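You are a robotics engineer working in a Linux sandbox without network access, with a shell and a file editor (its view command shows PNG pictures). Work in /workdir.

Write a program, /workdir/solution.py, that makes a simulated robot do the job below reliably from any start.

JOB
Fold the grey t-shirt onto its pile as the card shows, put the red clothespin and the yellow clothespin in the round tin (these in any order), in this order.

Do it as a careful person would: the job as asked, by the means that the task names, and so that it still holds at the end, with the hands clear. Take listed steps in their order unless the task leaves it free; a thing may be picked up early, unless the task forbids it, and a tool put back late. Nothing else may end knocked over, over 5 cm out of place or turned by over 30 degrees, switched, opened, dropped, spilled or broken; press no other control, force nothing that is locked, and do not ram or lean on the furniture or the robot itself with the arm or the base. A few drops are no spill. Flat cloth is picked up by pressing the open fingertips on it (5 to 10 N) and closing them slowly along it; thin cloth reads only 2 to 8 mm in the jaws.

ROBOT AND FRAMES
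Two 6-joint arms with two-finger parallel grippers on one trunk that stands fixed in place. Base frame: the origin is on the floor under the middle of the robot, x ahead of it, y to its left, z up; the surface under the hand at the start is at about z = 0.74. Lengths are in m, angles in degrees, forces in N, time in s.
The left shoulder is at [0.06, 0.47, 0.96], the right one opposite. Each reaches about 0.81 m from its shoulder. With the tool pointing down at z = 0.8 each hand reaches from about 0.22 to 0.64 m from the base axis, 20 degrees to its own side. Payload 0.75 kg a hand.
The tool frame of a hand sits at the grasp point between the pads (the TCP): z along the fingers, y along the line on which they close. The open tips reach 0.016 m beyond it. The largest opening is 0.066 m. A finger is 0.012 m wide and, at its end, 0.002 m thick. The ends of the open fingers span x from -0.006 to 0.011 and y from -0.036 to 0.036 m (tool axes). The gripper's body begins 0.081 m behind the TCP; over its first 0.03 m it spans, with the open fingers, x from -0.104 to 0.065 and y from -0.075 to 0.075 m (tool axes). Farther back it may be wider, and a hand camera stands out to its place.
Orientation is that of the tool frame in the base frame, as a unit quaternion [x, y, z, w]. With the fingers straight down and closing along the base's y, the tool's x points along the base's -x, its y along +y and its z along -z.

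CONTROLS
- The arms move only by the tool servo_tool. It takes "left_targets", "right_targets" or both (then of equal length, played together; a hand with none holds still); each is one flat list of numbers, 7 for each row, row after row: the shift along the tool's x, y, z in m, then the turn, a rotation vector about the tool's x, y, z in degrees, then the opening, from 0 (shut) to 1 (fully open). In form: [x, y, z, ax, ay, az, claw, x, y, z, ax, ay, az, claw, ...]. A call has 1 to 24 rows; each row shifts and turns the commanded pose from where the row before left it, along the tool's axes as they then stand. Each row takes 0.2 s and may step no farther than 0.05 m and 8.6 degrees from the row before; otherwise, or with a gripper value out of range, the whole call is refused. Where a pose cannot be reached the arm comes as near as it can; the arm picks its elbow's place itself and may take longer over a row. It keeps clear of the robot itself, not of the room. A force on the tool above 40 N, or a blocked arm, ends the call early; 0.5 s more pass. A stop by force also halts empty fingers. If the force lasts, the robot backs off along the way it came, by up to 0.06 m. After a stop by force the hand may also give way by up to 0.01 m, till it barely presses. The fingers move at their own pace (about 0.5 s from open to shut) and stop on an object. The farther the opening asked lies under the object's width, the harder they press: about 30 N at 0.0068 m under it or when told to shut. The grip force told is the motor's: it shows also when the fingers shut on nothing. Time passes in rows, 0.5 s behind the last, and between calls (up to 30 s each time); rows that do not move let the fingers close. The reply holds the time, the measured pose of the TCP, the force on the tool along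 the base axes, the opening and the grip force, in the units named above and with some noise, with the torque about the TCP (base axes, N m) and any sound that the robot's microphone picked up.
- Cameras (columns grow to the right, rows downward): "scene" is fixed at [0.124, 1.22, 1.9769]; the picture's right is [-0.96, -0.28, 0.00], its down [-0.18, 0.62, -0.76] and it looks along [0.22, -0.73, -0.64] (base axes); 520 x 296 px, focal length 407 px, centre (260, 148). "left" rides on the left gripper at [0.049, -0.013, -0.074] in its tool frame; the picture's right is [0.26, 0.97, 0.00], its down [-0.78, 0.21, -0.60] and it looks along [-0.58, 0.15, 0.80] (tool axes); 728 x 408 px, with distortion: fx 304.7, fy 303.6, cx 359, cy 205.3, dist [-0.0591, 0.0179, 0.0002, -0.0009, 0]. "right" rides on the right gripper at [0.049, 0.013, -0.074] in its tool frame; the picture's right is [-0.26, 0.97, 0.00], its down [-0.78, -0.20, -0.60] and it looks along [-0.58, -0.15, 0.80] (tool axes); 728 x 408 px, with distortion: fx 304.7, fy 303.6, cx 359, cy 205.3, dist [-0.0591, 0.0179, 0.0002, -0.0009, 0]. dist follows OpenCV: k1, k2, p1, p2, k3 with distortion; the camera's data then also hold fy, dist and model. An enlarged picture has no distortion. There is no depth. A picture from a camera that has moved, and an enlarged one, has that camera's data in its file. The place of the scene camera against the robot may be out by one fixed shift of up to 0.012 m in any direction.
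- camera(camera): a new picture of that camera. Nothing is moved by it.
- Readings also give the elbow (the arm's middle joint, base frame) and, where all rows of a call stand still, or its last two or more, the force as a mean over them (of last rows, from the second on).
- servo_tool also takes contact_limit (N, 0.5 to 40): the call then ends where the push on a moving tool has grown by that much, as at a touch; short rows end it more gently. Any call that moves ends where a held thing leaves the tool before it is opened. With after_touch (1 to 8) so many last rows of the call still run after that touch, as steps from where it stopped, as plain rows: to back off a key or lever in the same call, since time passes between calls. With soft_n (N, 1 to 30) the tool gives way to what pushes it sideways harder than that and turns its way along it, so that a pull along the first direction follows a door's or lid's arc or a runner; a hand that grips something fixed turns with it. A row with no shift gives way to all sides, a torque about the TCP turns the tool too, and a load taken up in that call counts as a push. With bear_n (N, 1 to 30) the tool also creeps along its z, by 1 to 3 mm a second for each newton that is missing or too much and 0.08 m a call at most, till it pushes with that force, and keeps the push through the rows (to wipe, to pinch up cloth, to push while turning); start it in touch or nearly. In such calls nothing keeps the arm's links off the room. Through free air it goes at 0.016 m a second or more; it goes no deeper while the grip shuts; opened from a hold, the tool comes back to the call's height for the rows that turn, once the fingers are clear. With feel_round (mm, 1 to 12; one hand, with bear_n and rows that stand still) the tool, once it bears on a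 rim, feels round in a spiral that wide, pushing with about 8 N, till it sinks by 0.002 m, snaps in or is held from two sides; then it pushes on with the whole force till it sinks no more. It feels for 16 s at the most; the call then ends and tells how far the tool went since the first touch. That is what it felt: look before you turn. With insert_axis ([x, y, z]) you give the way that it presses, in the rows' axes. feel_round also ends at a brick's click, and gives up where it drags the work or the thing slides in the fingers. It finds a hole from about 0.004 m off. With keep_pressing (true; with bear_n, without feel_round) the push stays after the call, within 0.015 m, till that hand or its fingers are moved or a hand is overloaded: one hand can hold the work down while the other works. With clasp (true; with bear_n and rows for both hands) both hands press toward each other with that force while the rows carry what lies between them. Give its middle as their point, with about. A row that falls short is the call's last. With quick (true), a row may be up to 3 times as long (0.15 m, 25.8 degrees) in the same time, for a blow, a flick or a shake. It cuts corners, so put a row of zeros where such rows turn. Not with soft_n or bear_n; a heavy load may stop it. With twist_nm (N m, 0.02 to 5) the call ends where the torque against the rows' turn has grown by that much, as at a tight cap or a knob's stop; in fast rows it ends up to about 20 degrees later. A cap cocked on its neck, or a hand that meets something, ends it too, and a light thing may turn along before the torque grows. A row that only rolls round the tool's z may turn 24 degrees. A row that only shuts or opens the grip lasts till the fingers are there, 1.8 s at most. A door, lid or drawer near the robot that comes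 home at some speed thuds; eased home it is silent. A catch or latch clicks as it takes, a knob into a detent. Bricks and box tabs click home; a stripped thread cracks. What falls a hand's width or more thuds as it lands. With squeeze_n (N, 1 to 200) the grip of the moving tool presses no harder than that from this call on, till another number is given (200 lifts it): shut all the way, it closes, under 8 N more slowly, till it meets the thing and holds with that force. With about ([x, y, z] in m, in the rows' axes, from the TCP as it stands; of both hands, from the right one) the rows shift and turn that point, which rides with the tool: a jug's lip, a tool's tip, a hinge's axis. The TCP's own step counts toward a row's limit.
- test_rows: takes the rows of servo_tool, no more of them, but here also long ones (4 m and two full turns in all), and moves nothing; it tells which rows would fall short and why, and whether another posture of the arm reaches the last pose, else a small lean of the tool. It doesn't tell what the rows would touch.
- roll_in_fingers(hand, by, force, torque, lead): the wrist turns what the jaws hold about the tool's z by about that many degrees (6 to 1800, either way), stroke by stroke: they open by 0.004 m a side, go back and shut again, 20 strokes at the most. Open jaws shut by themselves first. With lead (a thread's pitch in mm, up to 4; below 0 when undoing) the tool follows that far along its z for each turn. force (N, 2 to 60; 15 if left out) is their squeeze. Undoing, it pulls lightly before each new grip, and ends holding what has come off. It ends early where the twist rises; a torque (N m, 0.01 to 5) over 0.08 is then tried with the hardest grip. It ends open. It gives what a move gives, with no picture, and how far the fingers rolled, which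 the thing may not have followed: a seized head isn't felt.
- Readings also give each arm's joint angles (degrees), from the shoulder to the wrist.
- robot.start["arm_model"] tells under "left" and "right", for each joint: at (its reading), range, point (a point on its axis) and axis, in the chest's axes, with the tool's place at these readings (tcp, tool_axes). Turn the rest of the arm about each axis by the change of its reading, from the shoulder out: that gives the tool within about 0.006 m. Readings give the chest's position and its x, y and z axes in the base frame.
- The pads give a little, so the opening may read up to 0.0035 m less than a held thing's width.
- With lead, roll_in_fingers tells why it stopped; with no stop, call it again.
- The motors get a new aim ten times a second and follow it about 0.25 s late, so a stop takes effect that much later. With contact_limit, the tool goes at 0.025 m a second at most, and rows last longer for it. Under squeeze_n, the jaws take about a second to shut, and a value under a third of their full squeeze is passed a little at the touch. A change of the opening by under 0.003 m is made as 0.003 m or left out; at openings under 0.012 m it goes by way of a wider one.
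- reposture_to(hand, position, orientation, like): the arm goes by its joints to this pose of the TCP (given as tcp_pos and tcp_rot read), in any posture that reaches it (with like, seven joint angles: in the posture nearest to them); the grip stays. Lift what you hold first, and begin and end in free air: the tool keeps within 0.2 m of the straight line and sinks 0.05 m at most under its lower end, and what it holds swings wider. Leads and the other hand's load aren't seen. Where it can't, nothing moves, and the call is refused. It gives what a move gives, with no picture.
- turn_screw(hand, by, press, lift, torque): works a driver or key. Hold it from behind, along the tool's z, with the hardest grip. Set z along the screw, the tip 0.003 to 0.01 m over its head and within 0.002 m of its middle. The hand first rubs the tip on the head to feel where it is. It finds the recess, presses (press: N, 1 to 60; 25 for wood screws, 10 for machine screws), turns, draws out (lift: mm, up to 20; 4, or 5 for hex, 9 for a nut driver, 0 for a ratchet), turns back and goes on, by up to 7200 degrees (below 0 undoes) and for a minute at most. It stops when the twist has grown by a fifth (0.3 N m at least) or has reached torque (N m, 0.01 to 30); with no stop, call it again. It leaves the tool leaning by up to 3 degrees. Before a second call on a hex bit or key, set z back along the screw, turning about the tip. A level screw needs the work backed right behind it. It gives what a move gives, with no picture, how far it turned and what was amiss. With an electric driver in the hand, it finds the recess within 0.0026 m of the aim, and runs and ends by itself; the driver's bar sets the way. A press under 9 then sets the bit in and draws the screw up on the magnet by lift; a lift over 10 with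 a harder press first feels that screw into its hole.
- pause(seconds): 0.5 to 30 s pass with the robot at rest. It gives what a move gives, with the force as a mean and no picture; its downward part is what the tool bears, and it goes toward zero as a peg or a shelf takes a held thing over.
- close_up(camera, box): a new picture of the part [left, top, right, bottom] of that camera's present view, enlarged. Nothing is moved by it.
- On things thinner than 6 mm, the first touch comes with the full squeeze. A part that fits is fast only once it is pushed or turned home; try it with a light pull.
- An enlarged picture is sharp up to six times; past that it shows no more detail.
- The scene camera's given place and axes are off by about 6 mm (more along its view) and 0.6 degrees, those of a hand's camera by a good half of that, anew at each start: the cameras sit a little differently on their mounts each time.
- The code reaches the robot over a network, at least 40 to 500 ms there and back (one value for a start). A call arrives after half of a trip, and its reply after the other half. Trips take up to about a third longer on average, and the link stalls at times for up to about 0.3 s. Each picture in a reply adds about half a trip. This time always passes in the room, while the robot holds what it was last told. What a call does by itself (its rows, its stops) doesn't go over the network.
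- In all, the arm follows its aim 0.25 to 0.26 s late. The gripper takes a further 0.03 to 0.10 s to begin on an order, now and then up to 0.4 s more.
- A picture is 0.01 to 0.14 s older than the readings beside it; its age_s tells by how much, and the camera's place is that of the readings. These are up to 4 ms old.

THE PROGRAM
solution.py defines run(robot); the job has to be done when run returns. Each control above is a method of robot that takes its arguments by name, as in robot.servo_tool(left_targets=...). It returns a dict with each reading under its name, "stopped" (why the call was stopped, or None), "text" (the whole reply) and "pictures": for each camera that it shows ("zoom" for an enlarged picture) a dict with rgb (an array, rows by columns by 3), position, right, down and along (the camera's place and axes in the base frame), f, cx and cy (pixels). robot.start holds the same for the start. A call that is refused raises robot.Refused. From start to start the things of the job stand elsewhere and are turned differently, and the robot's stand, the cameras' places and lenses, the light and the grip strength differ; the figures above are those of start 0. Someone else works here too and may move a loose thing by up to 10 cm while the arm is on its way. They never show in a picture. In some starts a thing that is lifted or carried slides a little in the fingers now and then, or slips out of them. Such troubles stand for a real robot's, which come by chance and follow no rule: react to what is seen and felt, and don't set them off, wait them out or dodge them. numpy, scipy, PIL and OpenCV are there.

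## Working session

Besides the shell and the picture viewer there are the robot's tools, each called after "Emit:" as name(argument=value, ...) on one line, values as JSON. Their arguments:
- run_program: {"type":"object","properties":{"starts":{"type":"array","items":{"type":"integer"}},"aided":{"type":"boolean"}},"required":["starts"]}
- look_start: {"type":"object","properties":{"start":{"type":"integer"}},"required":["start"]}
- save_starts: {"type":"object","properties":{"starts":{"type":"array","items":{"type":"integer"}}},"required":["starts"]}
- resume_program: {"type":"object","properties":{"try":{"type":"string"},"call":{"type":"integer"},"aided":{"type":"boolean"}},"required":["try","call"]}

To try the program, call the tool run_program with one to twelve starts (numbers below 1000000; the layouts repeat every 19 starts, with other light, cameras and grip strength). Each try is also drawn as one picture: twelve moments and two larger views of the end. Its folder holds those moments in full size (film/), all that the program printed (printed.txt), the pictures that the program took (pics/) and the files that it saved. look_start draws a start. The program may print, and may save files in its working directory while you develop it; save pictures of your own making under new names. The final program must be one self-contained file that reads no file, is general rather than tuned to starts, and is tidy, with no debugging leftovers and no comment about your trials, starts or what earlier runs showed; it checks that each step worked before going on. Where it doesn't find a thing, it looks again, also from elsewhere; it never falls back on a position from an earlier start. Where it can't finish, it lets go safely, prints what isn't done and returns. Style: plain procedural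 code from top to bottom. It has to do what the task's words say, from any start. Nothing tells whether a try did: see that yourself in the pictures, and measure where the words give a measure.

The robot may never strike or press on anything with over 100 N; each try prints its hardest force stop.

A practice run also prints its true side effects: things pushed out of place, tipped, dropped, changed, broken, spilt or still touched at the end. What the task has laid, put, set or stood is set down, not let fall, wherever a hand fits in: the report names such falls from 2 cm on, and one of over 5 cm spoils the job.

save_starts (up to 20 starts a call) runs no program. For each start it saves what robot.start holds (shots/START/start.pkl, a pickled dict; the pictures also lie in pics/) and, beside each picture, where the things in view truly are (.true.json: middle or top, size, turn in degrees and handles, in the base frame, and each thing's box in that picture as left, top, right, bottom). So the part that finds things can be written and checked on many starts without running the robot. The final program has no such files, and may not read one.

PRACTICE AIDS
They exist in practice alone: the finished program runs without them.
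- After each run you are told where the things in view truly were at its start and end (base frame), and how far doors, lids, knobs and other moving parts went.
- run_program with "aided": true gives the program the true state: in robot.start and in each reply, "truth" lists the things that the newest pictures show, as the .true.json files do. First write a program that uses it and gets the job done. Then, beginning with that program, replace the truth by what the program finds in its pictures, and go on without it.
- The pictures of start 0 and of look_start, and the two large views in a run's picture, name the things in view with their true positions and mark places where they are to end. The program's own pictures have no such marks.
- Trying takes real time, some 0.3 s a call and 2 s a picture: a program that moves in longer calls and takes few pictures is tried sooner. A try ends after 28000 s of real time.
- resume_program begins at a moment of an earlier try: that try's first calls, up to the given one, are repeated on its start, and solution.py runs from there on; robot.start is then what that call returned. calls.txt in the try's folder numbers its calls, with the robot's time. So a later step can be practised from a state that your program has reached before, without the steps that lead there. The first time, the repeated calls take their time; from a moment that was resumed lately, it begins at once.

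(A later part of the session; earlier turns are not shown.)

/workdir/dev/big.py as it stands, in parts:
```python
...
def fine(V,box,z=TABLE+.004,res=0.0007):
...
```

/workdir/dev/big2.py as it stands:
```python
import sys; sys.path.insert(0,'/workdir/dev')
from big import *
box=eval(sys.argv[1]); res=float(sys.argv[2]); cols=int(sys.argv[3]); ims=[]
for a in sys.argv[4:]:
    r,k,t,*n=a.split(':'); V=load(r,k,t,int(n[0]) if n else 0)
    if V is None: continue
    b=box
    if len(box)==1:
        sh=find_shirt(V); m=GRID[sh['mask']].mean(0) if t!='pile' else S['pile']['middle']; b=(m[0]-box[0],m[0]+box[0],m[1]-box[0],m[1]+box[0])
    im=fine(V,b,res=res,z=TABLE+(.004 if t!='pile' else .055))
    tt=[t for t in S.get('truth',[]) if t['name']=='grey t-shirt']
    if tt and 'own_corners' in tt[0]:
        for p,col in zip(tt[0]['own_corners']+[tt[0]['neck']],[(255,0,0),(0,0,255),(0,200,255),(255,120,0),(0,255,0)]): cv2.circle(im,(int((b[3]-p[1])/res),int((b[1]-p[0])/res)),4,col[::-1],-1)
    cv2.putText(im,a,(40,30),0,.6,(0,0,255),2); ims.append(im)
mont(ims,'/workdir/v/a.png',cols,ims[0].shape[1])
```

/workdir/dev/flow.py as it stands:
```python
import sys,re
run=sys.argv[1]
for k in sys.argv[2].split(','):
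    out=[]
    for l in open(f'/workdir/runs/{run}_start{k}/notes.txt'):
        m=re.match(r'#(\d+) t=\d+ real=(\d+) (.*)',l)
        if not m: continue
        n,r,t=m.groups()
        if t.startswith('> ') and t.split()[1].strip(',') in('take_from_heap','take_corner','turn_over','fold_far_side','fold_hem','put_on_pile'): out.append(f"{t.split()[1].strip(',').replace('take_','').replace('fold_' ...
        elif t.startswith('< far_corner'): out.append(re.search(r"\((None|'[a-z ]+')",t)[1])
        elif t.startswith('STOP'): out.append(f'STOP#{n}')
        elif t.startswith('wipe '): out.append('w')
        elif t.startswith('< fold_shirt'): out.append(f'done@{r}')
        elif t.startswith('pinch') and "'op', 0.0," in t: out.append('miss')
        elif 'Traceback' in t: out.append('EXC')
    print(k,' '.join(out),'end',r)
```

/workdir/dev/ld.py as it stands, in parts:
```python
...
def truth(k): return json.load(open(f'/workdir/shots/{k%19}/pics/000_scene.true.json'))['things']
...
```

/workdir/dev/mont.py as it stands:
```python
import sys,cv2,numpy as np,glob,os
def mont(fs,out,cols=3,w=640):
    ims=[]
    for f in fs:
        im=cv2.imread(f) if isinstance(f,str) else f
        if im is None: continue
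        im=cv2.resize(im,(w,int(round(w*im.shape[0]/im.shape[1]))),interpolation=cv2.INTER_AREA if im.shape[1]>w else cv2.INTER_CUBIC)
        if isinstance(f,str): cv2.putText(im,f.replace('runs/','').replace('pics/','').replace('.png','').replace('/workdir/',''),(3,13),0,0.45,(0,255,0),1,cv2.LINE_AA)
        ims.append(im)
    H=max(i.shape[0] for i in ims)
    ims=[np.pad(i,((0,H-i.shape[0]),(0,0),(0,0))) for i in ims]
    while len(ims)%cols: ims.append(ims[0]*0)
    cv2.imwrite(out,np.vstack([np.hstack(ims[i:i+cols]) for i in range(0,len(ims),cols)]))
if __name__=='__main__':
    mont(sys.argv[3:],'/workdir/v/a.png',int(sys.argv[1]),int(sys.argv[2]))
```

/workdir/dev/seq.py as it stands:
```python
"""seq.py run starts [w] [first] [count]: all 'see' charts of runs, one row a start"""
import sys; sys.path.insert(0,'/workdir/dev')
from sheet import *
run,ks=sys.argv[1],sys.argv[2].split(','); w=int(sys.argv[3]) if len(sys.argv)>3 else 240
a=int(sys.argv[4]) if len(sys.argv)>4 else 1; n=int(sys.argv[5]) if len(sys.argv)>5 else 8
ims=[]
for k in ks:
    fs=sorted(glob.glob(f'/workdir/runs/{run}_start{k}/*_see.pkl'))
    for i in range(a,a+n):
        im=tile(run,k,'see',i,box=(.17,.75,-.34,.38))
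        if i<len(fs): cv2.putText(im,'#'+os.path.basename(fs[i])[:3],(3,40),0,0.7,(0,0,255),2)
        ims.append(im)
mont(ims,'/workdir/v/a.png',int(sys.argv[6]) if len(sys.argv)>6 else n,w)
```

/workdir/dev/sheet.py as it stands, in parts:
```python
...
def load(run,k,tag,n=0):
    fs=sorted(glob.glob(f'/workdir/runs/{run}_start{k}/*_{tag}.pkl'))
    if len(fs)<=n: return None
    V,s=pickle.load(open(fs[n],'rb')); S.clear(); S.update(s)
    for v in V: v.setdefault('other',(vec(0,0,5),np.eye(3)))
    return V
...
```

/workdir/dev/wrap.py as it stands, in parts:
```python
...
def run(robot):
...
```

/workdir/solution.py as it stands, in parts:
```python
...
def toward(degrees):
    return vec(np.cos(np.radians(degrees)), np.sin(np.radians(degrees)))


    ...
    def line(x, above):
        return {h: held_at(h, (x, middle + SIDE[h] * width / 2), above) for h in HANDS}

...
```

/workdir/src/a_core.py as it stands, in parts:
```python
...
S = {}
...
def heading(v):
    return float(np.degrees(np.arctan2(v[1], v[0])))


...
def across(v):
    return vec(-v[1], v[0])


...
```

View /workdir/v/w.png

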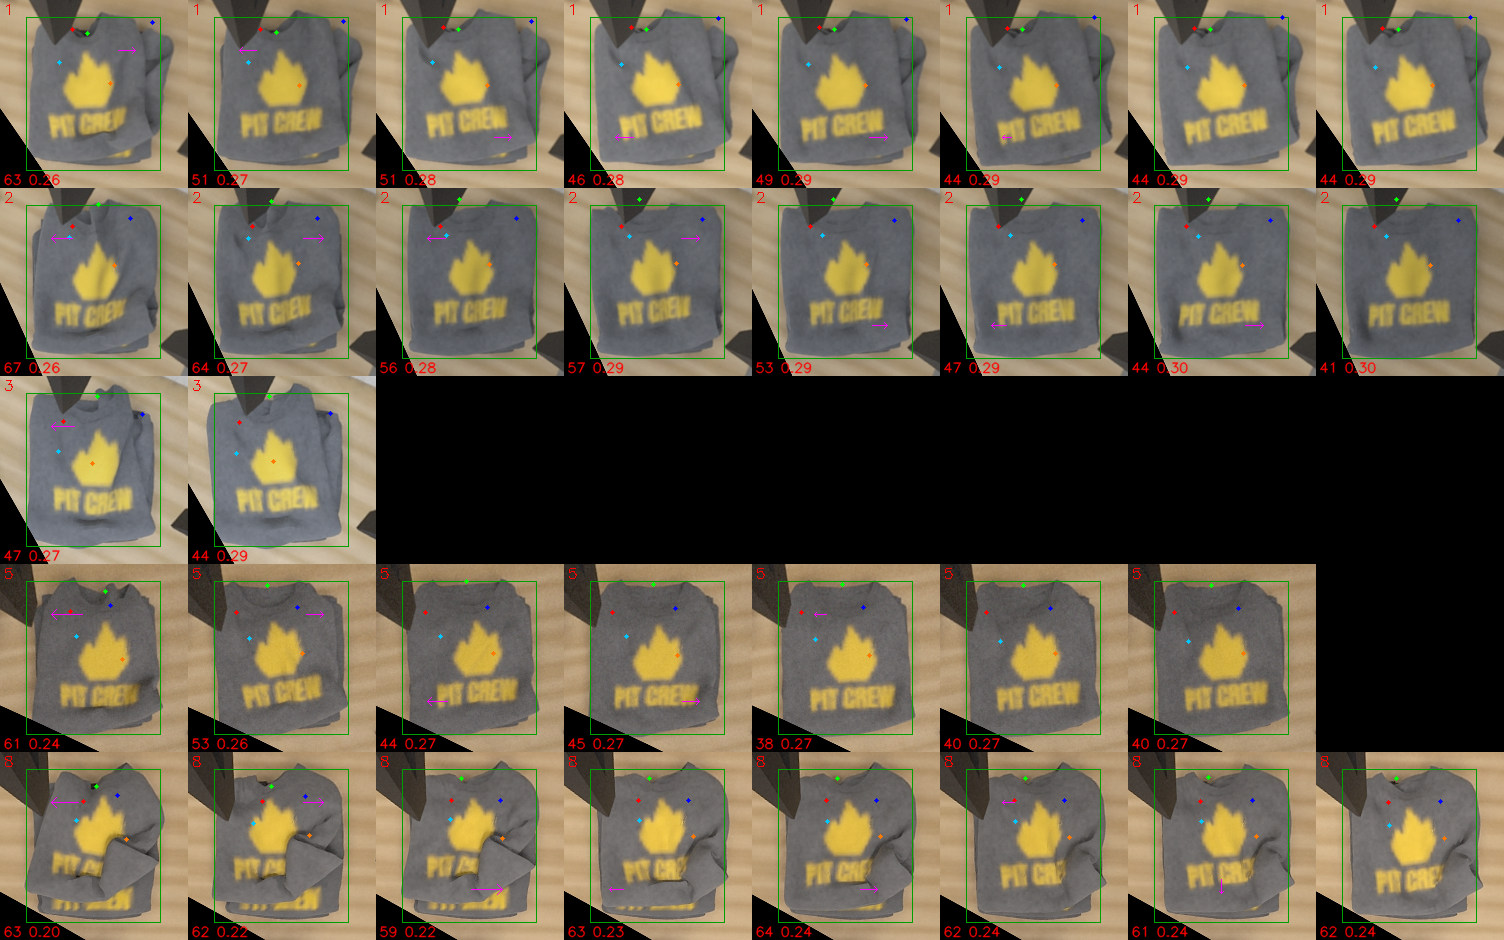

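View /workdir/v/s.png

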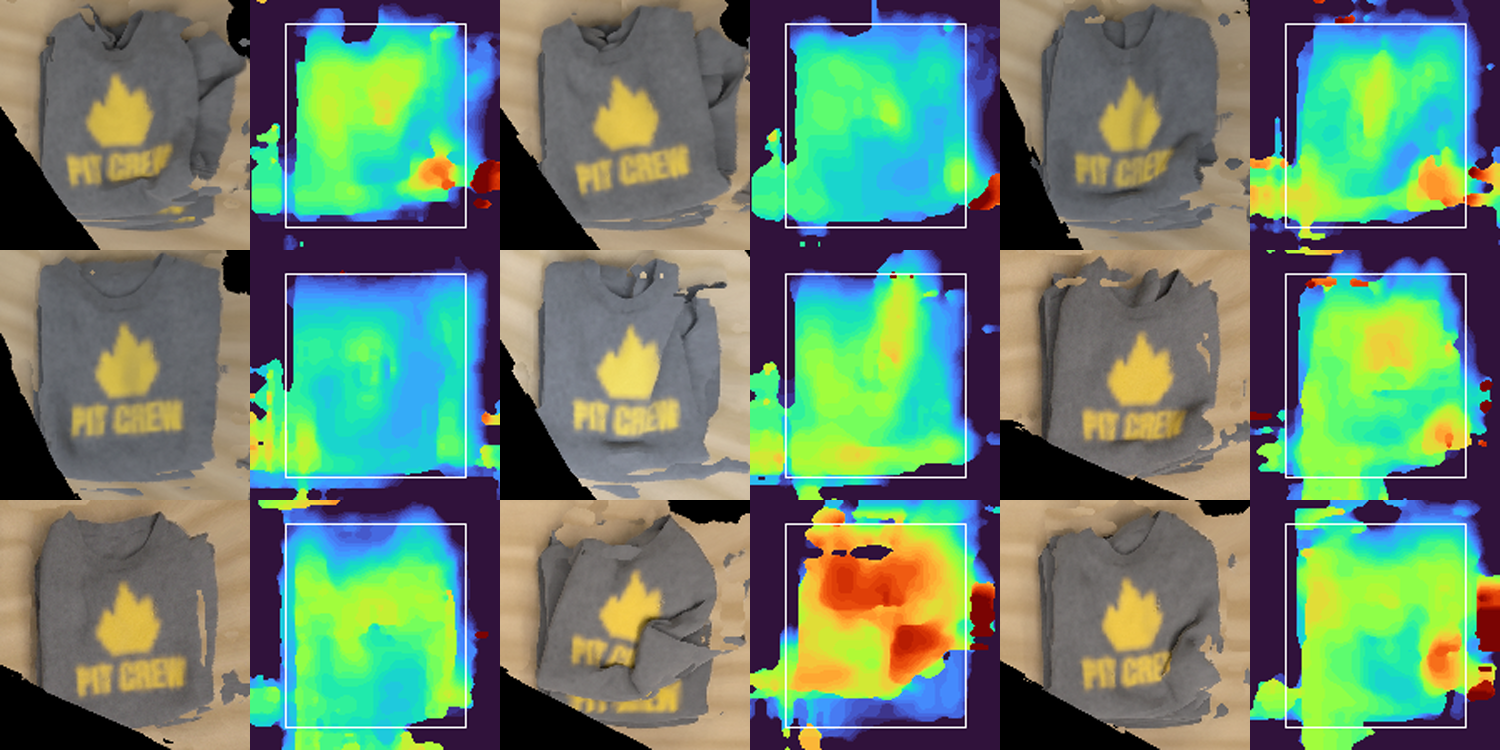

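```bash
cd /workdir && for k in 1 2 3 5 8; do ls runs/016_start$k/*_see.pkl | wc -l; done; cat dev/sheet.py; python - <<'E'
import subprocess,glob
a=[]
for k in (1,2,3,5,8):
    n=len(glob.glob(f'/workdir/runs/016_start{k}/*_see.pkl'))
    a+= [f'016:{k}:see:{n-1}']
print(a)
subprocess.run(['python','dev/big2.py','(0.16,)','0.0008','3',*a])
E
cp v/a.png v/p.png; python dev/big2.py "(0.2,0.66,-0.3,0.32)" 0.0013 3 016:11:see:4 016:12:see:4 016:5:see:4 016:1:see:4 016:0:see:4 016:14:see:4; cp v/a.png v/d.png
```

```text
9
9
11
10
9
"""sheet.py run tags starts : charts of kept views"""
exec(open('/workdir/dev/ld.py').read())
def load(run,k,tag,n=0):
    fs=sorted(glob.glob(f'/workdir/runs/{run}_start{k}/*_{tag}.pkl'))
    if len(fs)<=n: return None
    V,s=pickle.load(open(fs[n],'rb')); S.clear(); S.update(s)
    for v in V: v.setdefault('other',(vec(0,0,5),np.eye(3)))
    return V
def tile(run,k,tag,n=0,box=(.14,.74,-.36,.40),gain=1.6):
    V=load(run,k,tag,n)
    if V is None: return np.zeros((int((box[1]-box[0])/CELL),int((box[3]-box[2])/CELL),3),np.uint8)
    sh=find_shirt(V); c=merged([chart(v,TABLE+.004) for v in V]); im=np.ascontiguousarray(255*(c['rgb']/255)**(1/gain)*c['seen'][...,None])
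    if sh: draw(im,outline(sh['mask']),(0,255,255))
    t=[t for t in S.get('truth',[]) if t['name']=='grey t-shirt']
    if t and 'own_corners' in t[0]:
        for p,col in zip(t[0]['own_corners']+[t[0]['neck']],[(255,0,0),(0,0,255),(0,200,255),(255,120,0),(0,255,0)]): dot(im,p[:2],col)
    return show(im,f'{k} {tag}',box)
if __name__=='__main__':
    run,tags,ks=sys.argv[1],sys.argv[2].split(','),sys.argv[3].split(',')
    w=int(sys.argv[4]) if len(sys.argv)>4 else 380
    mont([tile(run,k,t) for k in ks for t in tags],'/workdir/v/a.png',len(tags) if len(tags)>2 else 4,w)
['016:1:see:8', '016:2:see:8', '016:3:see:10', '016:5:see:9', '016:8:see:8']
```

View /workdir/v/p.png

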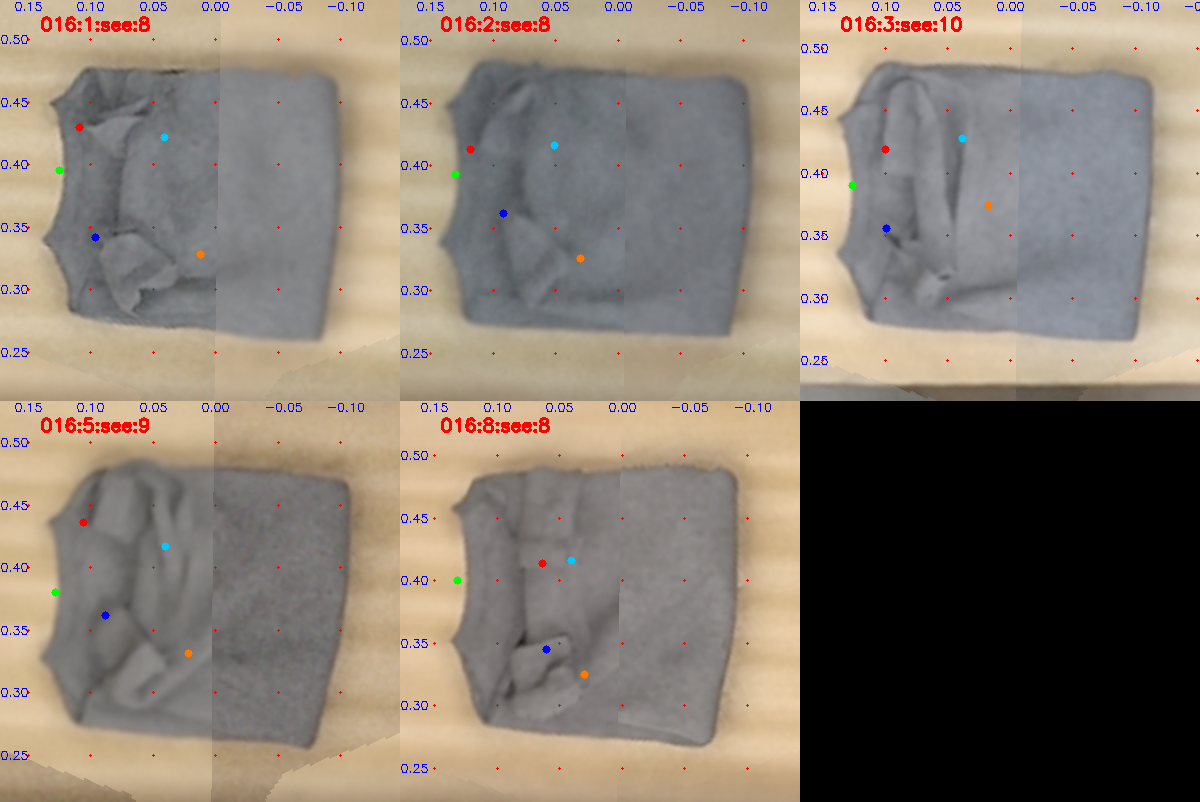

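View /workdir/v/d.png

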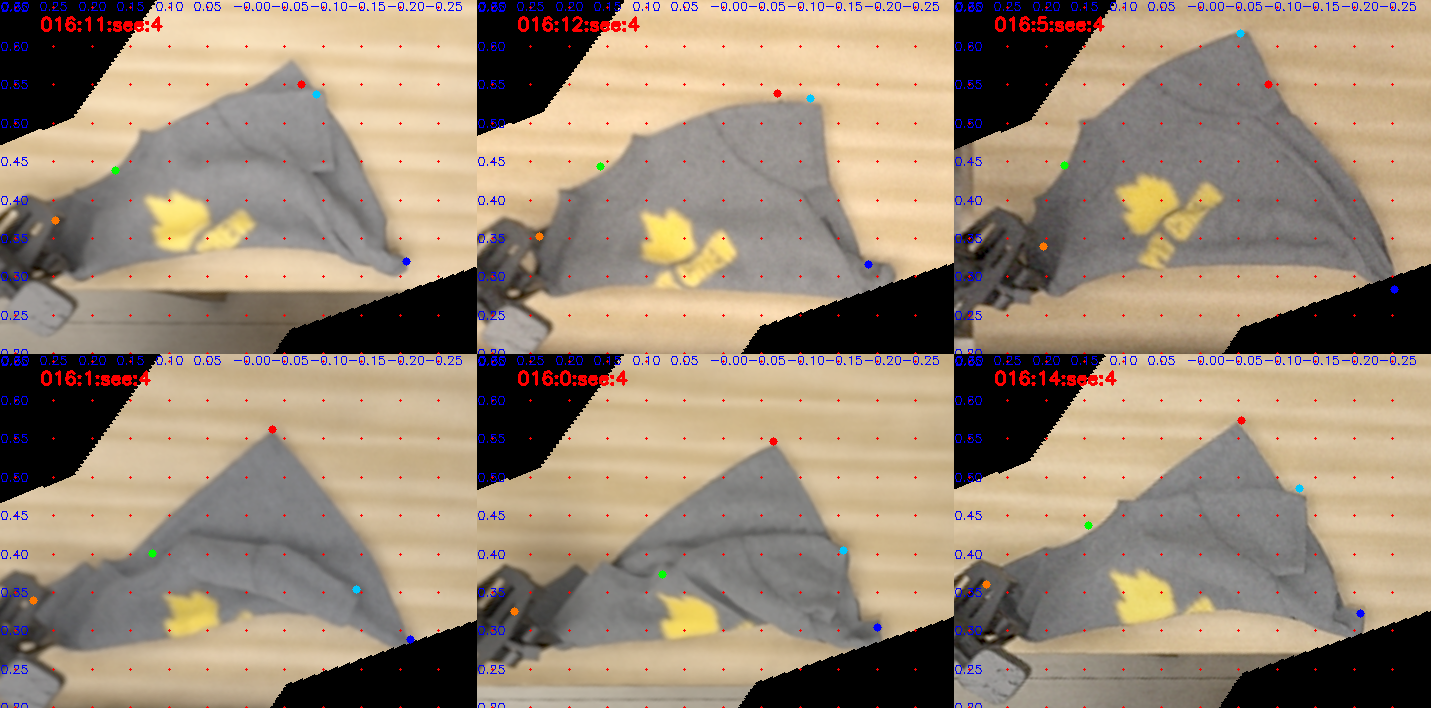

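```bash
cd /workdir && cat dev/ld.py; grep -a "pinch (" runs/016_start11/notes.txt | cut -c1-330 | sed -n 4,5p;  grep -a "pinch (" runs/016_start12/notes.txt | cut -c1-330| sed -n 4,5p; grep -a "pinch (" runs/016_start5/notes.txt | cut -c1-330| sed -n 4,5p; python - <<'E'
import sys; sys.path.insert(0,'/workdir/dev')
from big import *
for k in (0,1,2,3,4,5,8,10,11,12,14,17):
    V=load('016',k,'see',0)
    t=[t for t in S['truth'] if 'pile' in t['name'] or 'fold' in t['name']]
    if k==0: print([x['name'] for x in S['truth']], t)
    t=t[0]
    d=S['pile']['middle']-np.array(t.get('centre',t.get('top'))[:2]); c=S['pile']['collar']
    print(k, np.round([d@across(c), d@c],4), round(heading(c),1), t.get('turn'), t.get('size'))
V=load('016',2,'zoom',1)
p=V[0]['picture']; print(p['rgb'].shape,{k:v for k,v in p.items() if k!='rgb'})
mont([v['picture']['rgb'][...,::-1].copy() for v in V],'/workdir/v/a.png',3,500)
E
```

```text
import sys,glob,pickle,json,os; sys.path.insert(0,'/workdir/dev')
import numpy as np, cv2
from mont import mont
np.set_printoptions(precision=3,suppress=True,linewidth=200)
for f in sorted(glob.glob('/workdir/src/[a-y]_*.py')): exec(compile(open(f).read(),f,'exec'))
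def load_survey(k):
    v,e=pickle.load(open(glob.glob(f'/workdir/runs/00[56]_start{k}/027_survey.pkl')[0],'rb')); S.clear(); S['errors']=e; [x.setdefault('other',(vec(0,0,5),np.eye(3))) for x in v]; return v
def truth(k): return json.load(open(f'/workdir/shots/{k%19}/pics/000_scene.true.json'))['things']
def th(k,name): return next((t for t in truth(k) if t['name']==name),None)
def show(im,label='',box=None):
    im=np.asarray(im)
    if im.ndim==2: im=np.dstack([im*(255 if im.dtype==bool else 1)]*3)
    im=np.clip(im,0,255).astype(np.uint8)
    if box: (c0,r0),(c1,r1)=cell_of(np.array(box).reshape(2,2).T); im=im[max(r0,0):r1,max(c0,0):c1]
    im=im[::-1,::-1,::-1].copy(); cv2.putText(im,str(label),(3,16),0,0.55,(0,255,0),1,cv2.LINE_AA); return im
def draw(im,pts,col,closed=True): cv2.polylines(im,[cell_of(np.array(pts))],closed,col,1)
def dot(im,p,col,r=3): cv2.circle(im,tuple(int(v) for v in cell_of(np.array(p))),r,col,-1)
#99 t=214 real=1583 pinch (0.6, 6.0, 0.0) real 162 [('left', array([ 0.5274, -0.0023]), 31, 'lean', 26, 'op', 0.0043, 3.4, 'tips', array([ 0.5239, -0.0021,  0.7567])), ('right', array([ 0.3195, -0.1861]), 154, 'lean', 0, 'op', 0.0039, 3.9, 'tips', array([ 0.3149, -0.1888,  0.7612]))]
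#109 t=240 real=1811 pinch (0.6, 6.0, 0.0) real 52 [('left', array([0.5776, 0.2773]), 132, 'lean', 1, 'op', 0.0048, 32.8, 'tips', array([0.5739, 0.2773, 0.7615]))]
#97 t=198 real=1780 pinch (0.6, 6.0, 0.0) real 171 [('left', array([ 0.5029, -0.0351]), 59, 'lean', 26, 'op', 0.0045, 32.9, 'tips', array([ 0.4999, -0.0379,  0.7617])), ('right', array([ 0.3003, -0.1984]), 169, 'lean', 1, 'op', 0.0069, 15.3, 'tips', array([ 0.2959, -0.2013,  0.7636]))]
#107 t=229 real=2115 pinch (0.6, 6.0, 0.0) real 115 [('left', array([0.564 , 0.2159]), 90, 'lean', 1, 'op', 0.005, 4.5, 'tips', array([0.5604, 0.2134, 0.7586]))]
#108 t=243 real=1436 pinch (0.6, 6.0, 0.0) real 143 [('left', array([0.5686, 0.0179]), 38, 'lean', 28, 'op', 0.0029, 24.6, 'tips', array([0.5605, 0.0191, 0.7523])), ('right', array([ 0.3156, -0.2313]), 148, 'lean', 1, 'op', 0.0032, 24.2, 'tips', array([ 0.3121, -0.235 ,  0.7634]))]
#119 t=277 real=1675 pinch (0.6, 6.0, 0.0) real 113 [('left', array([0.5397, 0.2372]), -2, 'lean', 2, 'op', 0.0034, 24.1, 'tips', array([0.5323, 0.2379, 0.7569])), ('right', array([ 0.5248, -0.1636]), 179, 'lean', 1, 'op', 0.0034, 24.0, 'tips', array([ 0.5201, -0.1646,  0.7575]))]
['grey t-shirt', 'red clothespin', 'tin', 'yellow clothespin'] []Traceback (most recent call last):
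  File "<stdin>", line 7, in <module>
IndexError: list index out of range
```

View /workdir/v/a.png

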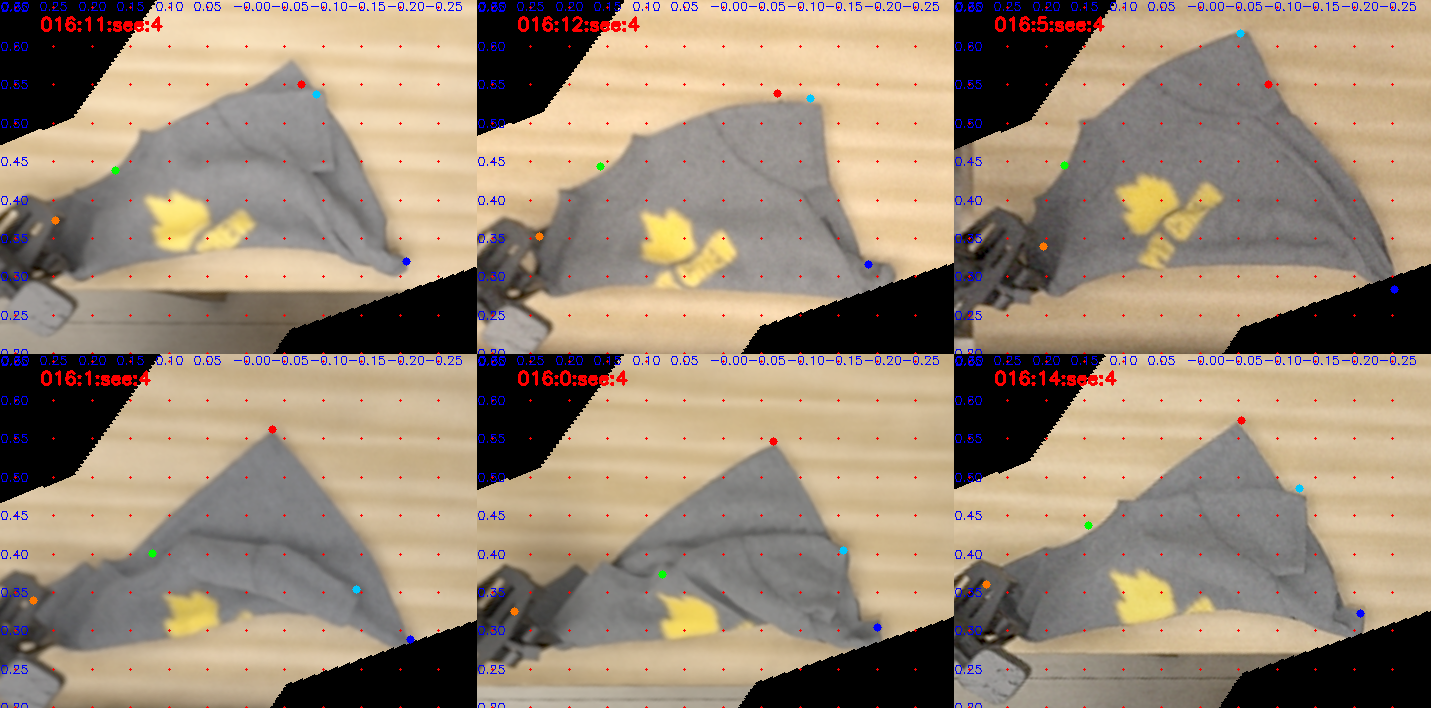

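```bash
cd /workdir && python - <<'E'
import sys; sys.path.insert(0,'/workdir/dev')
from big import *
print([ (t['name']) for t in truth(0)]); 
import json
print({k:v for k,v in json.load(open('/workdir/shots/0/pics/000_scene.true.json')).items() if k!='things'})
print([t for t in truth(0) if 'shirt' in t['name'] or 'pile' in t['name']])
V=load('016',2,'zoom',1)
print([x for x in S['truth']])
p=V[0]['picture']; print(p['rgb'].shape,{k:v for k,v in p.items() if k!='rgb'})
mont([v['picture']['rgb'][...,::-1].copy() for v in V],'/workdir/v/a.png',3,500)
E
grep -a -h "pinch (" runs/016_start*/notes.txt | grep -o "'op', [0-9.]*" | sort | uniq -c
```

```text
['grey t-shirt', 'red clothespin', 'tin', 'yellow clothespin', 'round tin']
{'time_s': 0.0}
[{'name': 'grey t-shirt', 'centre': [0.518, -0.031, 0.766], 'corners': [[0.475, -0.158, 0.77], [0.638, -0.042, 0.743], [0.562, 0.112, 0.748], [0.391, -0.016, 0.745]], 'top_z': 0.82, 'own_corners': [[0.459, -0.032, 0.746], [0.501, 0.002, 0.742], [0.515, -0.066, 0.741], [0.571, 0.105, 0.747]], 'lies_open': 0.2, 'neck': [0.57, -0.011, 0.742], 'box': [228, 147, 281, 191]}]
[{'name': 'grey t-shirt', 'centre': [0.463, -0.675, 0.794], 'corners': [[0.415, -0.806, 0.797], [0.619, -0.72, 0.785], [0.543, -0.533, 0.78], [0.32, -0.63, 0.798]], 'top_z': 0.822, 'own_corners': [[0.522, -0.592, 0.784], [0.583, -0.712, 0.783], [0.515, -0.615, 0.797], [0.5, -0.698, 0.786]], 'lies_open': 0.3, 'neck': [0.575, -0.608, 0.767]}, {'name': 'red clothespin', 'centre': [0.693, 0.351, 0.745], 'size': [0.072, 0.017, 0.011], 'yaw': -145.0, 'tilt': 0, 'foot_top_z': [0.74, 0.751]}, {'name': 'tin', 'top': [0.366, -0.409, 0.744], 'size': [0.074, 0.074], 'yaw': -18.0}, {'name': 'yellow clothespin', 'centre': [0.56, -0.429, 0.745], 'size': [0.072, 0.017, 0.011], 'yaw':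 39.0, 'tilt': 0, 'foot_top_z': [0.74, 0.751]}, {'name': 'folded grey t-shirt', 'centre': [0.466, -0.678, 0.771], 'size': [0.215, 0.244, 0.021], 'yaw': -66.0, 'tilt': 0, 'foot_top_z': [0.761, 0.781]}, {'name': 'round tin', 'centre': [0.366, -0.409, 0.765], 'size': [0.112, 0.109, 0.05], 'yaw': -18.0, 'tilt': 0, 'foot_top_z': [0.74, 0.79]}]
(409, 728, 3) {'position': array([ 0.399, -0.483,  1.251]), 'right': array([ 0.676,  0.722, -0.147]), 'down': array([ 0.616, -0.444,  0.651]), 'along': array([ 0.404, -0.531, -0.745]), 'f': 707.0, 'cx': 397.2, 'cy': 495.5, 'age_s': 0.03, 'dist': [0, 0, 0, 0, 0], 'fy': 707.0}
      1 'op', 0.0014
      1 'op', 0.0017
      1 'op', 0.0018
      5 'op', 0.0019
      2 'op', 0.002
      1 'op', 0.0021
      2 'op', 0.0022
      3 'op', 0.0023
      1 'op', 0.0024
      4 'op', 0.0027
     11 'op', 0.0029
      7 'op', 0.003
      6 'op', 0.0031
     19 'op', 0.0032
      1 'op', 0.0033
     21 'op', 0.0034
      7 'op', 0.0035
      3 'op', 0.0036
      7 'op', 0.0037
      4 'op', 0.0038
      3 'op', 0.0039
      1 'op', 0.004
      1 'op', 0.0041
      4 'op', 0.0042
      3 'op', 0.0043
      2 'op', 0.0044
      2 'op', 0.0045
      5 'op', 0.0046
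      2 'op', 0.0047
      1 'op', 0.0048
      3 'op', 0.0049
      4 'op', 0.005
      3 'op', 0.0054
      1 'op', 0.0056
      1 'op', 0.0058
      1 'op', 0.0059
      3 'op', 0.0061
      1 'op', 0.0064
      1 'op', 0.0065
      1 'op', 0.0067
      1 'op', 0.0069
      5 'op', 0.007
      1 'op', 0.0075
      1 'op', 0.0082
      2 'op', 0.0639
```

View /workdir/v/a.png

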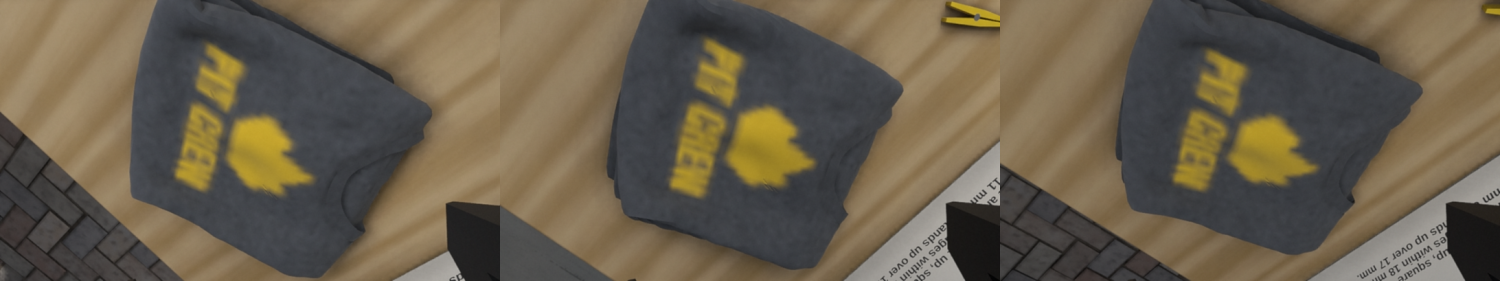

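```bash
cd /workdir && python - <<'E'
import sys; sys.path.insert(0,'/workdir/dev')
from big import *
for k in (0,1,2,3,4,5,8,10,11,12,14,17):
    V=load('016',k,'see',0)
    L=pickle.load(open(f'/workdir/runs/016_start{k}/log.pkl','rb'))
    ts={}
    for n,a,r,_ in L:
        for t in r.get('truth') or []:
            if 'folded' in t['name']: ts[t['name'],t['centre'][2]]=t
    c=S['pile']['collar']
    print(k,'collar',round(heading(c),1),[( np.round([(S['pile']['middle']-t['centre'][:2])@across(c),(S['pile']['middle']-t['centre'][:2])@c],3), t['yaw']+90,t['size'],t['centre'][2]) for t in ts.values()], 'right edge',round(S['right'],2), S['pile']['middle'])
E
```

```text
0 collar -3.0 [(array([ 0.003, -0.004]), -5.0, [0.215, 0.244, 0.021], 0.771), (array([ 0.004, -0.001]), -7.0, [0.215, 0.244, 0.021], 0.75)] right edge -0.74 [ 0.414 -0.483]
1 collar 11.3 [(array([ 0.004, -0.006]), 13.0, [0.215, 0.244, 0.021], 0.771), (array([-0.006, -0.007]), 11.0, [0.215, 0.244, 0.021], 0.75)] right edge -0.91 [ 0.402 -0.664]
2 collar 23.2 [(array([ 0.001, -0.003]), 24.0, [0.215, 0.244, 0.021], 0.771), (array([-0.004, -0.002]), 21.0, [0.215, 0.244, 0.021], 0.75)] right edge -0.91 [ 0.463 -0.679]
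3 collar 24.8 [(array([0.004, 0.003]), 25.0, [0.215, 0.244, 0.021], 0.771), (array([-0.   ,  0.004]), 22.0, [0.215, 0.244, 0.021], 0.75)] right edge -0.91 [ 0.434 -0.612]
4 collar 5.7 [(array([ 0.002, -0.014]), 7.0, [0.215, 0.244, 0.021], 0.771), (array([-0.007, -0.016]), 5.0, [0.215, 0.244, 0.021], 0.75)] right edge -0.91 [ 0.394 -0.713]
5 collar -11.3 [(array([ 0.006, -0.002]), -10.0, [0.215, 0.244, 0.021], 0.771), (array([ 0.009, -0.   ]), -12.0, [0.215, 0.244, 0.021], 0.75)] right edge -0.91 [ 0.434 -0.623]
8 collar 0.0 [(array([ 0.   , -0.004]), 2.0, [0.215, 0.244, 0.021], 0.771), (array([-0.004, -0.001]), 0.0, [0.215, 0.244, 0.021], 0.75)] right edge -0.91 [ 0.391 -0.558]
10 collar 29.7 [(array([0.004, 0.008]), 31.0, [0.215, 0.244, 0.021], 0.771), (array([0.001, 0.011]), 29.0, [0.215, 0.244, 0.021], 0.75)] right edge -0.91 [ 0.43  -0.719]
11 collar 17.1 [(array([ 0.002, -0.001]), 18.0, [0.215, 0.244, 0.021], 0.771), (array([-0.007, -0.002]), 15.0, [0.215, 0.244, 0.021], 0.75)] right edge -0.91 [ 0.491 -0.516]
12 collar 14.7 [(array([ 0.004, -0.008]), 16.0, [0.215, 0.244, 0.021], 0.771), (array([-0.005, -0.009]), 14.0, [0.215, 0.244, 0.021], 0.75)] right edge -0.8 [ 0.406 -0.507]
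14 collar 5.2 [(array([ 0.005, -0.011]), 6.0, [0.215, 0.244, 0.021], 0.771), (array([-0.002, -0.013]), 3.0, [0.215, 0.244, 0.021], 0.75)] right edge -0.9 [ 0.453 -0.572]
17 collar -2.6 [(array([ 0.  , -0.01]), -4.0, [0.215, 0.244, 0.021], 0.771), (array([ 0.   , -0.008]), -6.0, [0.215, 0.244, 0.021], 0.75)] right edge -0.91 [ 0.46  -0.624]
```

```bash
cd /workdir && python dev/flow.py 016 0,4,10,12,14,17; python dev/seq.py 016 14,12,0,4,10 250 5 6; cut -c1-200 runs/016_start14/notes.txt | grep -av " see {" | sed -n 24,60p
```

```text
0 from_heap@227 'hem' corner@1787 'other sleeve' turn_over@2779 far_side@3009 hem@3222 put_on_pile@3488 EXC end 3577
4 STOP#51 from_heap@355 STOP#80 'hem' corner@1670 STOP#117 'other sleeve' turn_over@2467 turn_over@2731 STOP#160 far_side@2951 hem@3119 STOP#183 EXC end 3544
10 from_heap@342 'hem' corner@1716 'other sleeve' turn_over@2454 STOP#146 far_side@2755 hem@2887 put_on_pile@3118 STOP#177 EXC end 3512
12 from_heap@261 STOP#84 'other sleeve' corner@2000 None 'own sleeve' EXC end 3518
14 from_heap@269 'hem' corner@1836 from_heap@2166 None EXC end 3506
17 from_heap@351 'hem' corner@1758 'other sleeve' STOP#143 turn_over@2737 turn_over@3044 STOP#167 turn_over@3305 EXC end 3538
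#91 t=181 real=1549 fit 60 [ 0.145  -0.2432] gap 0.0106 edge 0.38 print 0.0028
#91 t=181 real=1549 fit -42 [0.0811 0.1339] gap 0.0235 edge 0.38 print 0.0028
#91 t=181 real=1549 < far_corner ('hem', np.float64(0.006649931319670479))
#93 t=195 real=1684 pinch (0.6, 6.0, 0.0) real 135 [('right', array([ 0.5462, -0.0433]), 113, 'lean', 18, 'op', 0.0034, 23.0, 'tips', array([ 0.5441, -0.0397,  0.768 ]))]
#96 t=203 real=1803 lay (0.3829703252466154, (0.27, 0.385), np.float64(0.06)) True apart 0.371 [(0.0031, [1.6, -0.5, 4.1]), (0.0034, [1.7, 3.5, 3.7])]
#97 t=205 real=1821 < open_out None
#101 t=213 real=1836 > box_of
#101 t=213 real=1836 < box_of L 0.410 W 0.366 F 0.74
#101 t=213 real=1836 fit 90 [ 0.372 -0.242] gap 0.0328 edge 0.81 print 0.0041
#101 t=213 real=1836 > open_out
#101 t=213 real=1836 > take_corner
#103 t=227 real=1927 pinch (0.6, 6.0, 0.0) real 92 [('left', array([0.6128, 0.1263]), 79, 'lean', 20, 'op', 0.0047, 22.8, 'tips', array([0.61  , 0.1278, 0.7621]))]
#103 t=227 real=1927 < take_corner True
#103 t=227 real=1927 > take_tail
#108 t=237 real=2051 pinch (0.6, 6.0, 0.0) real 0 [('right', array([0.4423, 0.1316]), 70, 'lean', 47, 'op', 0.0639, 0.1, 'tips', array([ 0.2306, -0.2062,  1.355 ]))]
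#108 t=237 real=2051 pinch (0.75, 8.0, 0.0) real 0 [('right', array([0.4423, 0.1316]), 70, 'lean', 47, 'op', 0.0639, 0.1, 'tips', array([ 0.2306, -0.2062,  1.355 ]))]
#108 t=237 real=2051 < take_tail None
#108 t=237 real=2051 < open_out None
#114 t=249 real=2166 > box_of
#114 t=249 real=2166 < box_of L 0.158 W 0.295 F 0.65
#114 t=249 real=2166 fit 76 [ 0.1564 -0.2912] gap 0.0376 edge 0.56 print 0.0021
#114 t=249 real=2166 > open_out
#114 t=249 real=2166 > take_from_heap
#116 t=264 real=2367 pinch (0.6, 6.0, 0.0) real 200 [('left', array([0.531 , 0.0511]), 21, 'lean', 15, 'op', 0.0037, 23.3, 'tips', array([0.531 , 0.0483, 0.7721]))]
#124 t=294 real=2688 pinch (0.6, 6.0, 0.0) real 266 [('left', array([0.4613, 0.2241]), 5, 'lean', 1, 'op', 0.0043, 23.1, 'tips', array([0.4548, 0.2247, 0.7584]))]
#124 t=294 real=2688 < take_from_heap True
#124 t=294 real=2688 > take_tail
#132 t=315 real=2967 pinch (0.6, 6.0, 0.0) real 100 [('right', array([0.4003, 0.1075]), 152, 'lean', 26, 'op', 0.005, 22.6, 'tips', array([0.399 , 0.1075, 0.7639]))]
#132 t=315 real=2967 < take_tail 0.38110070622462044
#135 t=322 real=3054 lay (0.38110070622462044, (0.24, 0.31), np.float64(0.019999999999999997)) True apart 0.377 [(0.0037, [4.0, -3.4, 0.9]), (0.0047, [5.6, 6.2, -2.0])]
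#138 t=328 real=3148 > far_corner
#138 t=328 real=3148 fit 132 [ 0.4619 -0.0309] gap 0.0118 edge 0.37 print 0.0
#138 t=328 real=3149 fit 60 [ 0.157  -0.1272] gap 0.0166 edge 0.37 print 0.0
#138 t=328 real=3149 fit -51 [0.1153 0.2667] gap 0.0243 edge 0.37 print 0.0
#138 t=328 real=3149 < far_corner (None, np.float64(0.018934661217717613))
#141 t=344 real=3271 pinch (0.6, 6.0, 0.0) real 102 [('left', array([0.5762, 0.089 ]), 78, 'lean', 18, 'op', 0.0034, 22.7, 'tips', array([0.5749, 0.0867, 0.7705]))]
#141 t=344 real=3271 > take_tail
```

View /workdir/v/a.png

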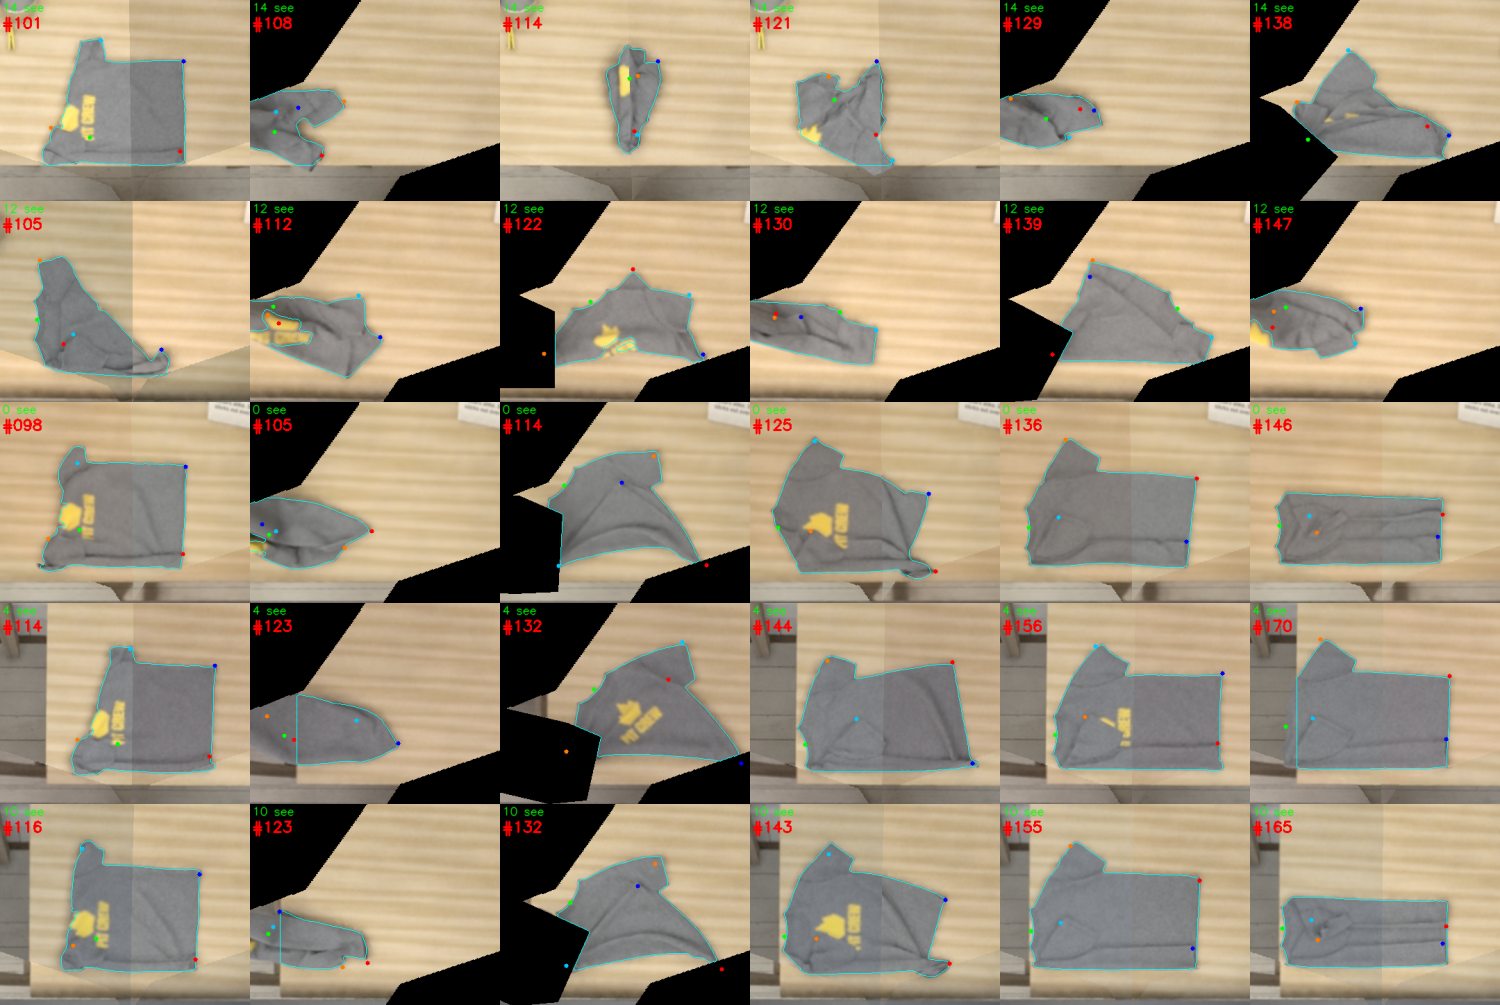

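```bash
cd /workdir && python - <<'E'
import sys; sys.path.insert(0,'/workdir/dev')
from big import *
ims=[]
for k in (0,1,2,3,4,5,8,10,11,12,14,17):
    V=load('016',k,'see',2)
    notes=open(f'/workdir/runs/016_start{k}/notes.txt').read()
    m=re.findall(r"pinch \(.*?\[\('(\w+)', array\(\[(.*?)\]\), (-?\d+).*?'op', ([\d.]+)",notes)[1]
    p=eval(m[1]); b=(p[0]-.2,p[0]+.16,p[1]-.26,p[1]+.14); res=.0011
    im=fine(V,b,res=res)
    tt=[t for t in S.get('truth',[]) if t['name']=='grey t-shirt']
    P=lambda p:(int((b[3]-p[1])/res),int((b[1]-p[0])/res))
    for q,col in zip(tt[0]['own_corners']+[tt[0]['neck']],[(255,0,0),(0,0,255),(0,200,255),(255,120,0),(0,255,0)]): cv2.circle(im,P(q),4,col[::-1],-1)
    d=.02*toward(int(m[2])); cv2.line(im,P(p-d),P(p+d),(255,0,255),2)
    cv2.putText(im,f'{k} op {m[3]}',(40,30),0,.6,(0,0,255),2); ims.append(im)
mont(ims,'/workdir/v/a.png',4,370)
E
grep -a -h "sleeve" old/src014/e_shirt.py | head; cat runs/014_start0/solution.py | grep -a -A12 "^def variant"
```

```text
DIAGONALS = {"hem": (132, (0.14, 0.39)), "other sleeve": (48, (-0.155, 0.385)), "own sleeve": (-39, (-0.12, 0.085))}
    """Draw the heap's leftmost lobe, a sleeve, out of it; the left hand takes it by the shoulder."""
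    corner or the other sleeve. Laid by a shoulder and the hem corner below it, it lies open.
        if corner in ("other sleeve", "own sleeve"):
        if corner == "other sleeve":
    """Take the far sleeve and hem corner and fold them in."""
    spot, closing, width = V["sleeve"]
            w["left"] = w["left"][0] + V["sleeve release"] * at(-0.25 * inward, 1), *w["left"][1:]
def variant(k):
    i = (STARTS + [k]).index(k) % 12
    rows = [(1.0, .03, 0, 30, .05, .02), (.75, .02, 0, 30, .03, .06), (1.0, .03, 20, 30, .03, .06), (1.0, .02, 0, 30, .05, .06),
            (1.0, .04, 0, 30, .05, .02), (.75, .025, 20, 30, .05, .06), (1.0, .03, 0, 15, .03, .02), (1.0, .03, 0, 45, .03, .06),
            (.75, .03, 0, 0, .05, .02), (1.0, .02, 20, 45, .03, .02), (1.0, .03, 0, 0, .08, .04), (1.0, .04, 20, 30, .03, .04)]
    V.update(zip(("width", "inset", "air lean", "pile lean", "release", "drag"), rows[i]))
    V["sleeve"] = [((0.25, 0.36), -90, 0.6), ((0.255, 0.36), -90, 0.45), ((0.252, 0.362), -35, 0.45)][i % 3]
    V["sleeve release"] = (0.0, 0.04)[i // 3 % 2]
    V["arch"] = (0.6, 0.85)[i // 6]
    V["hem turn"] = i % 2
    V["extra"] = ("open", "wipe")[i // 2 % 2]
    print(list(V.values()))
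```

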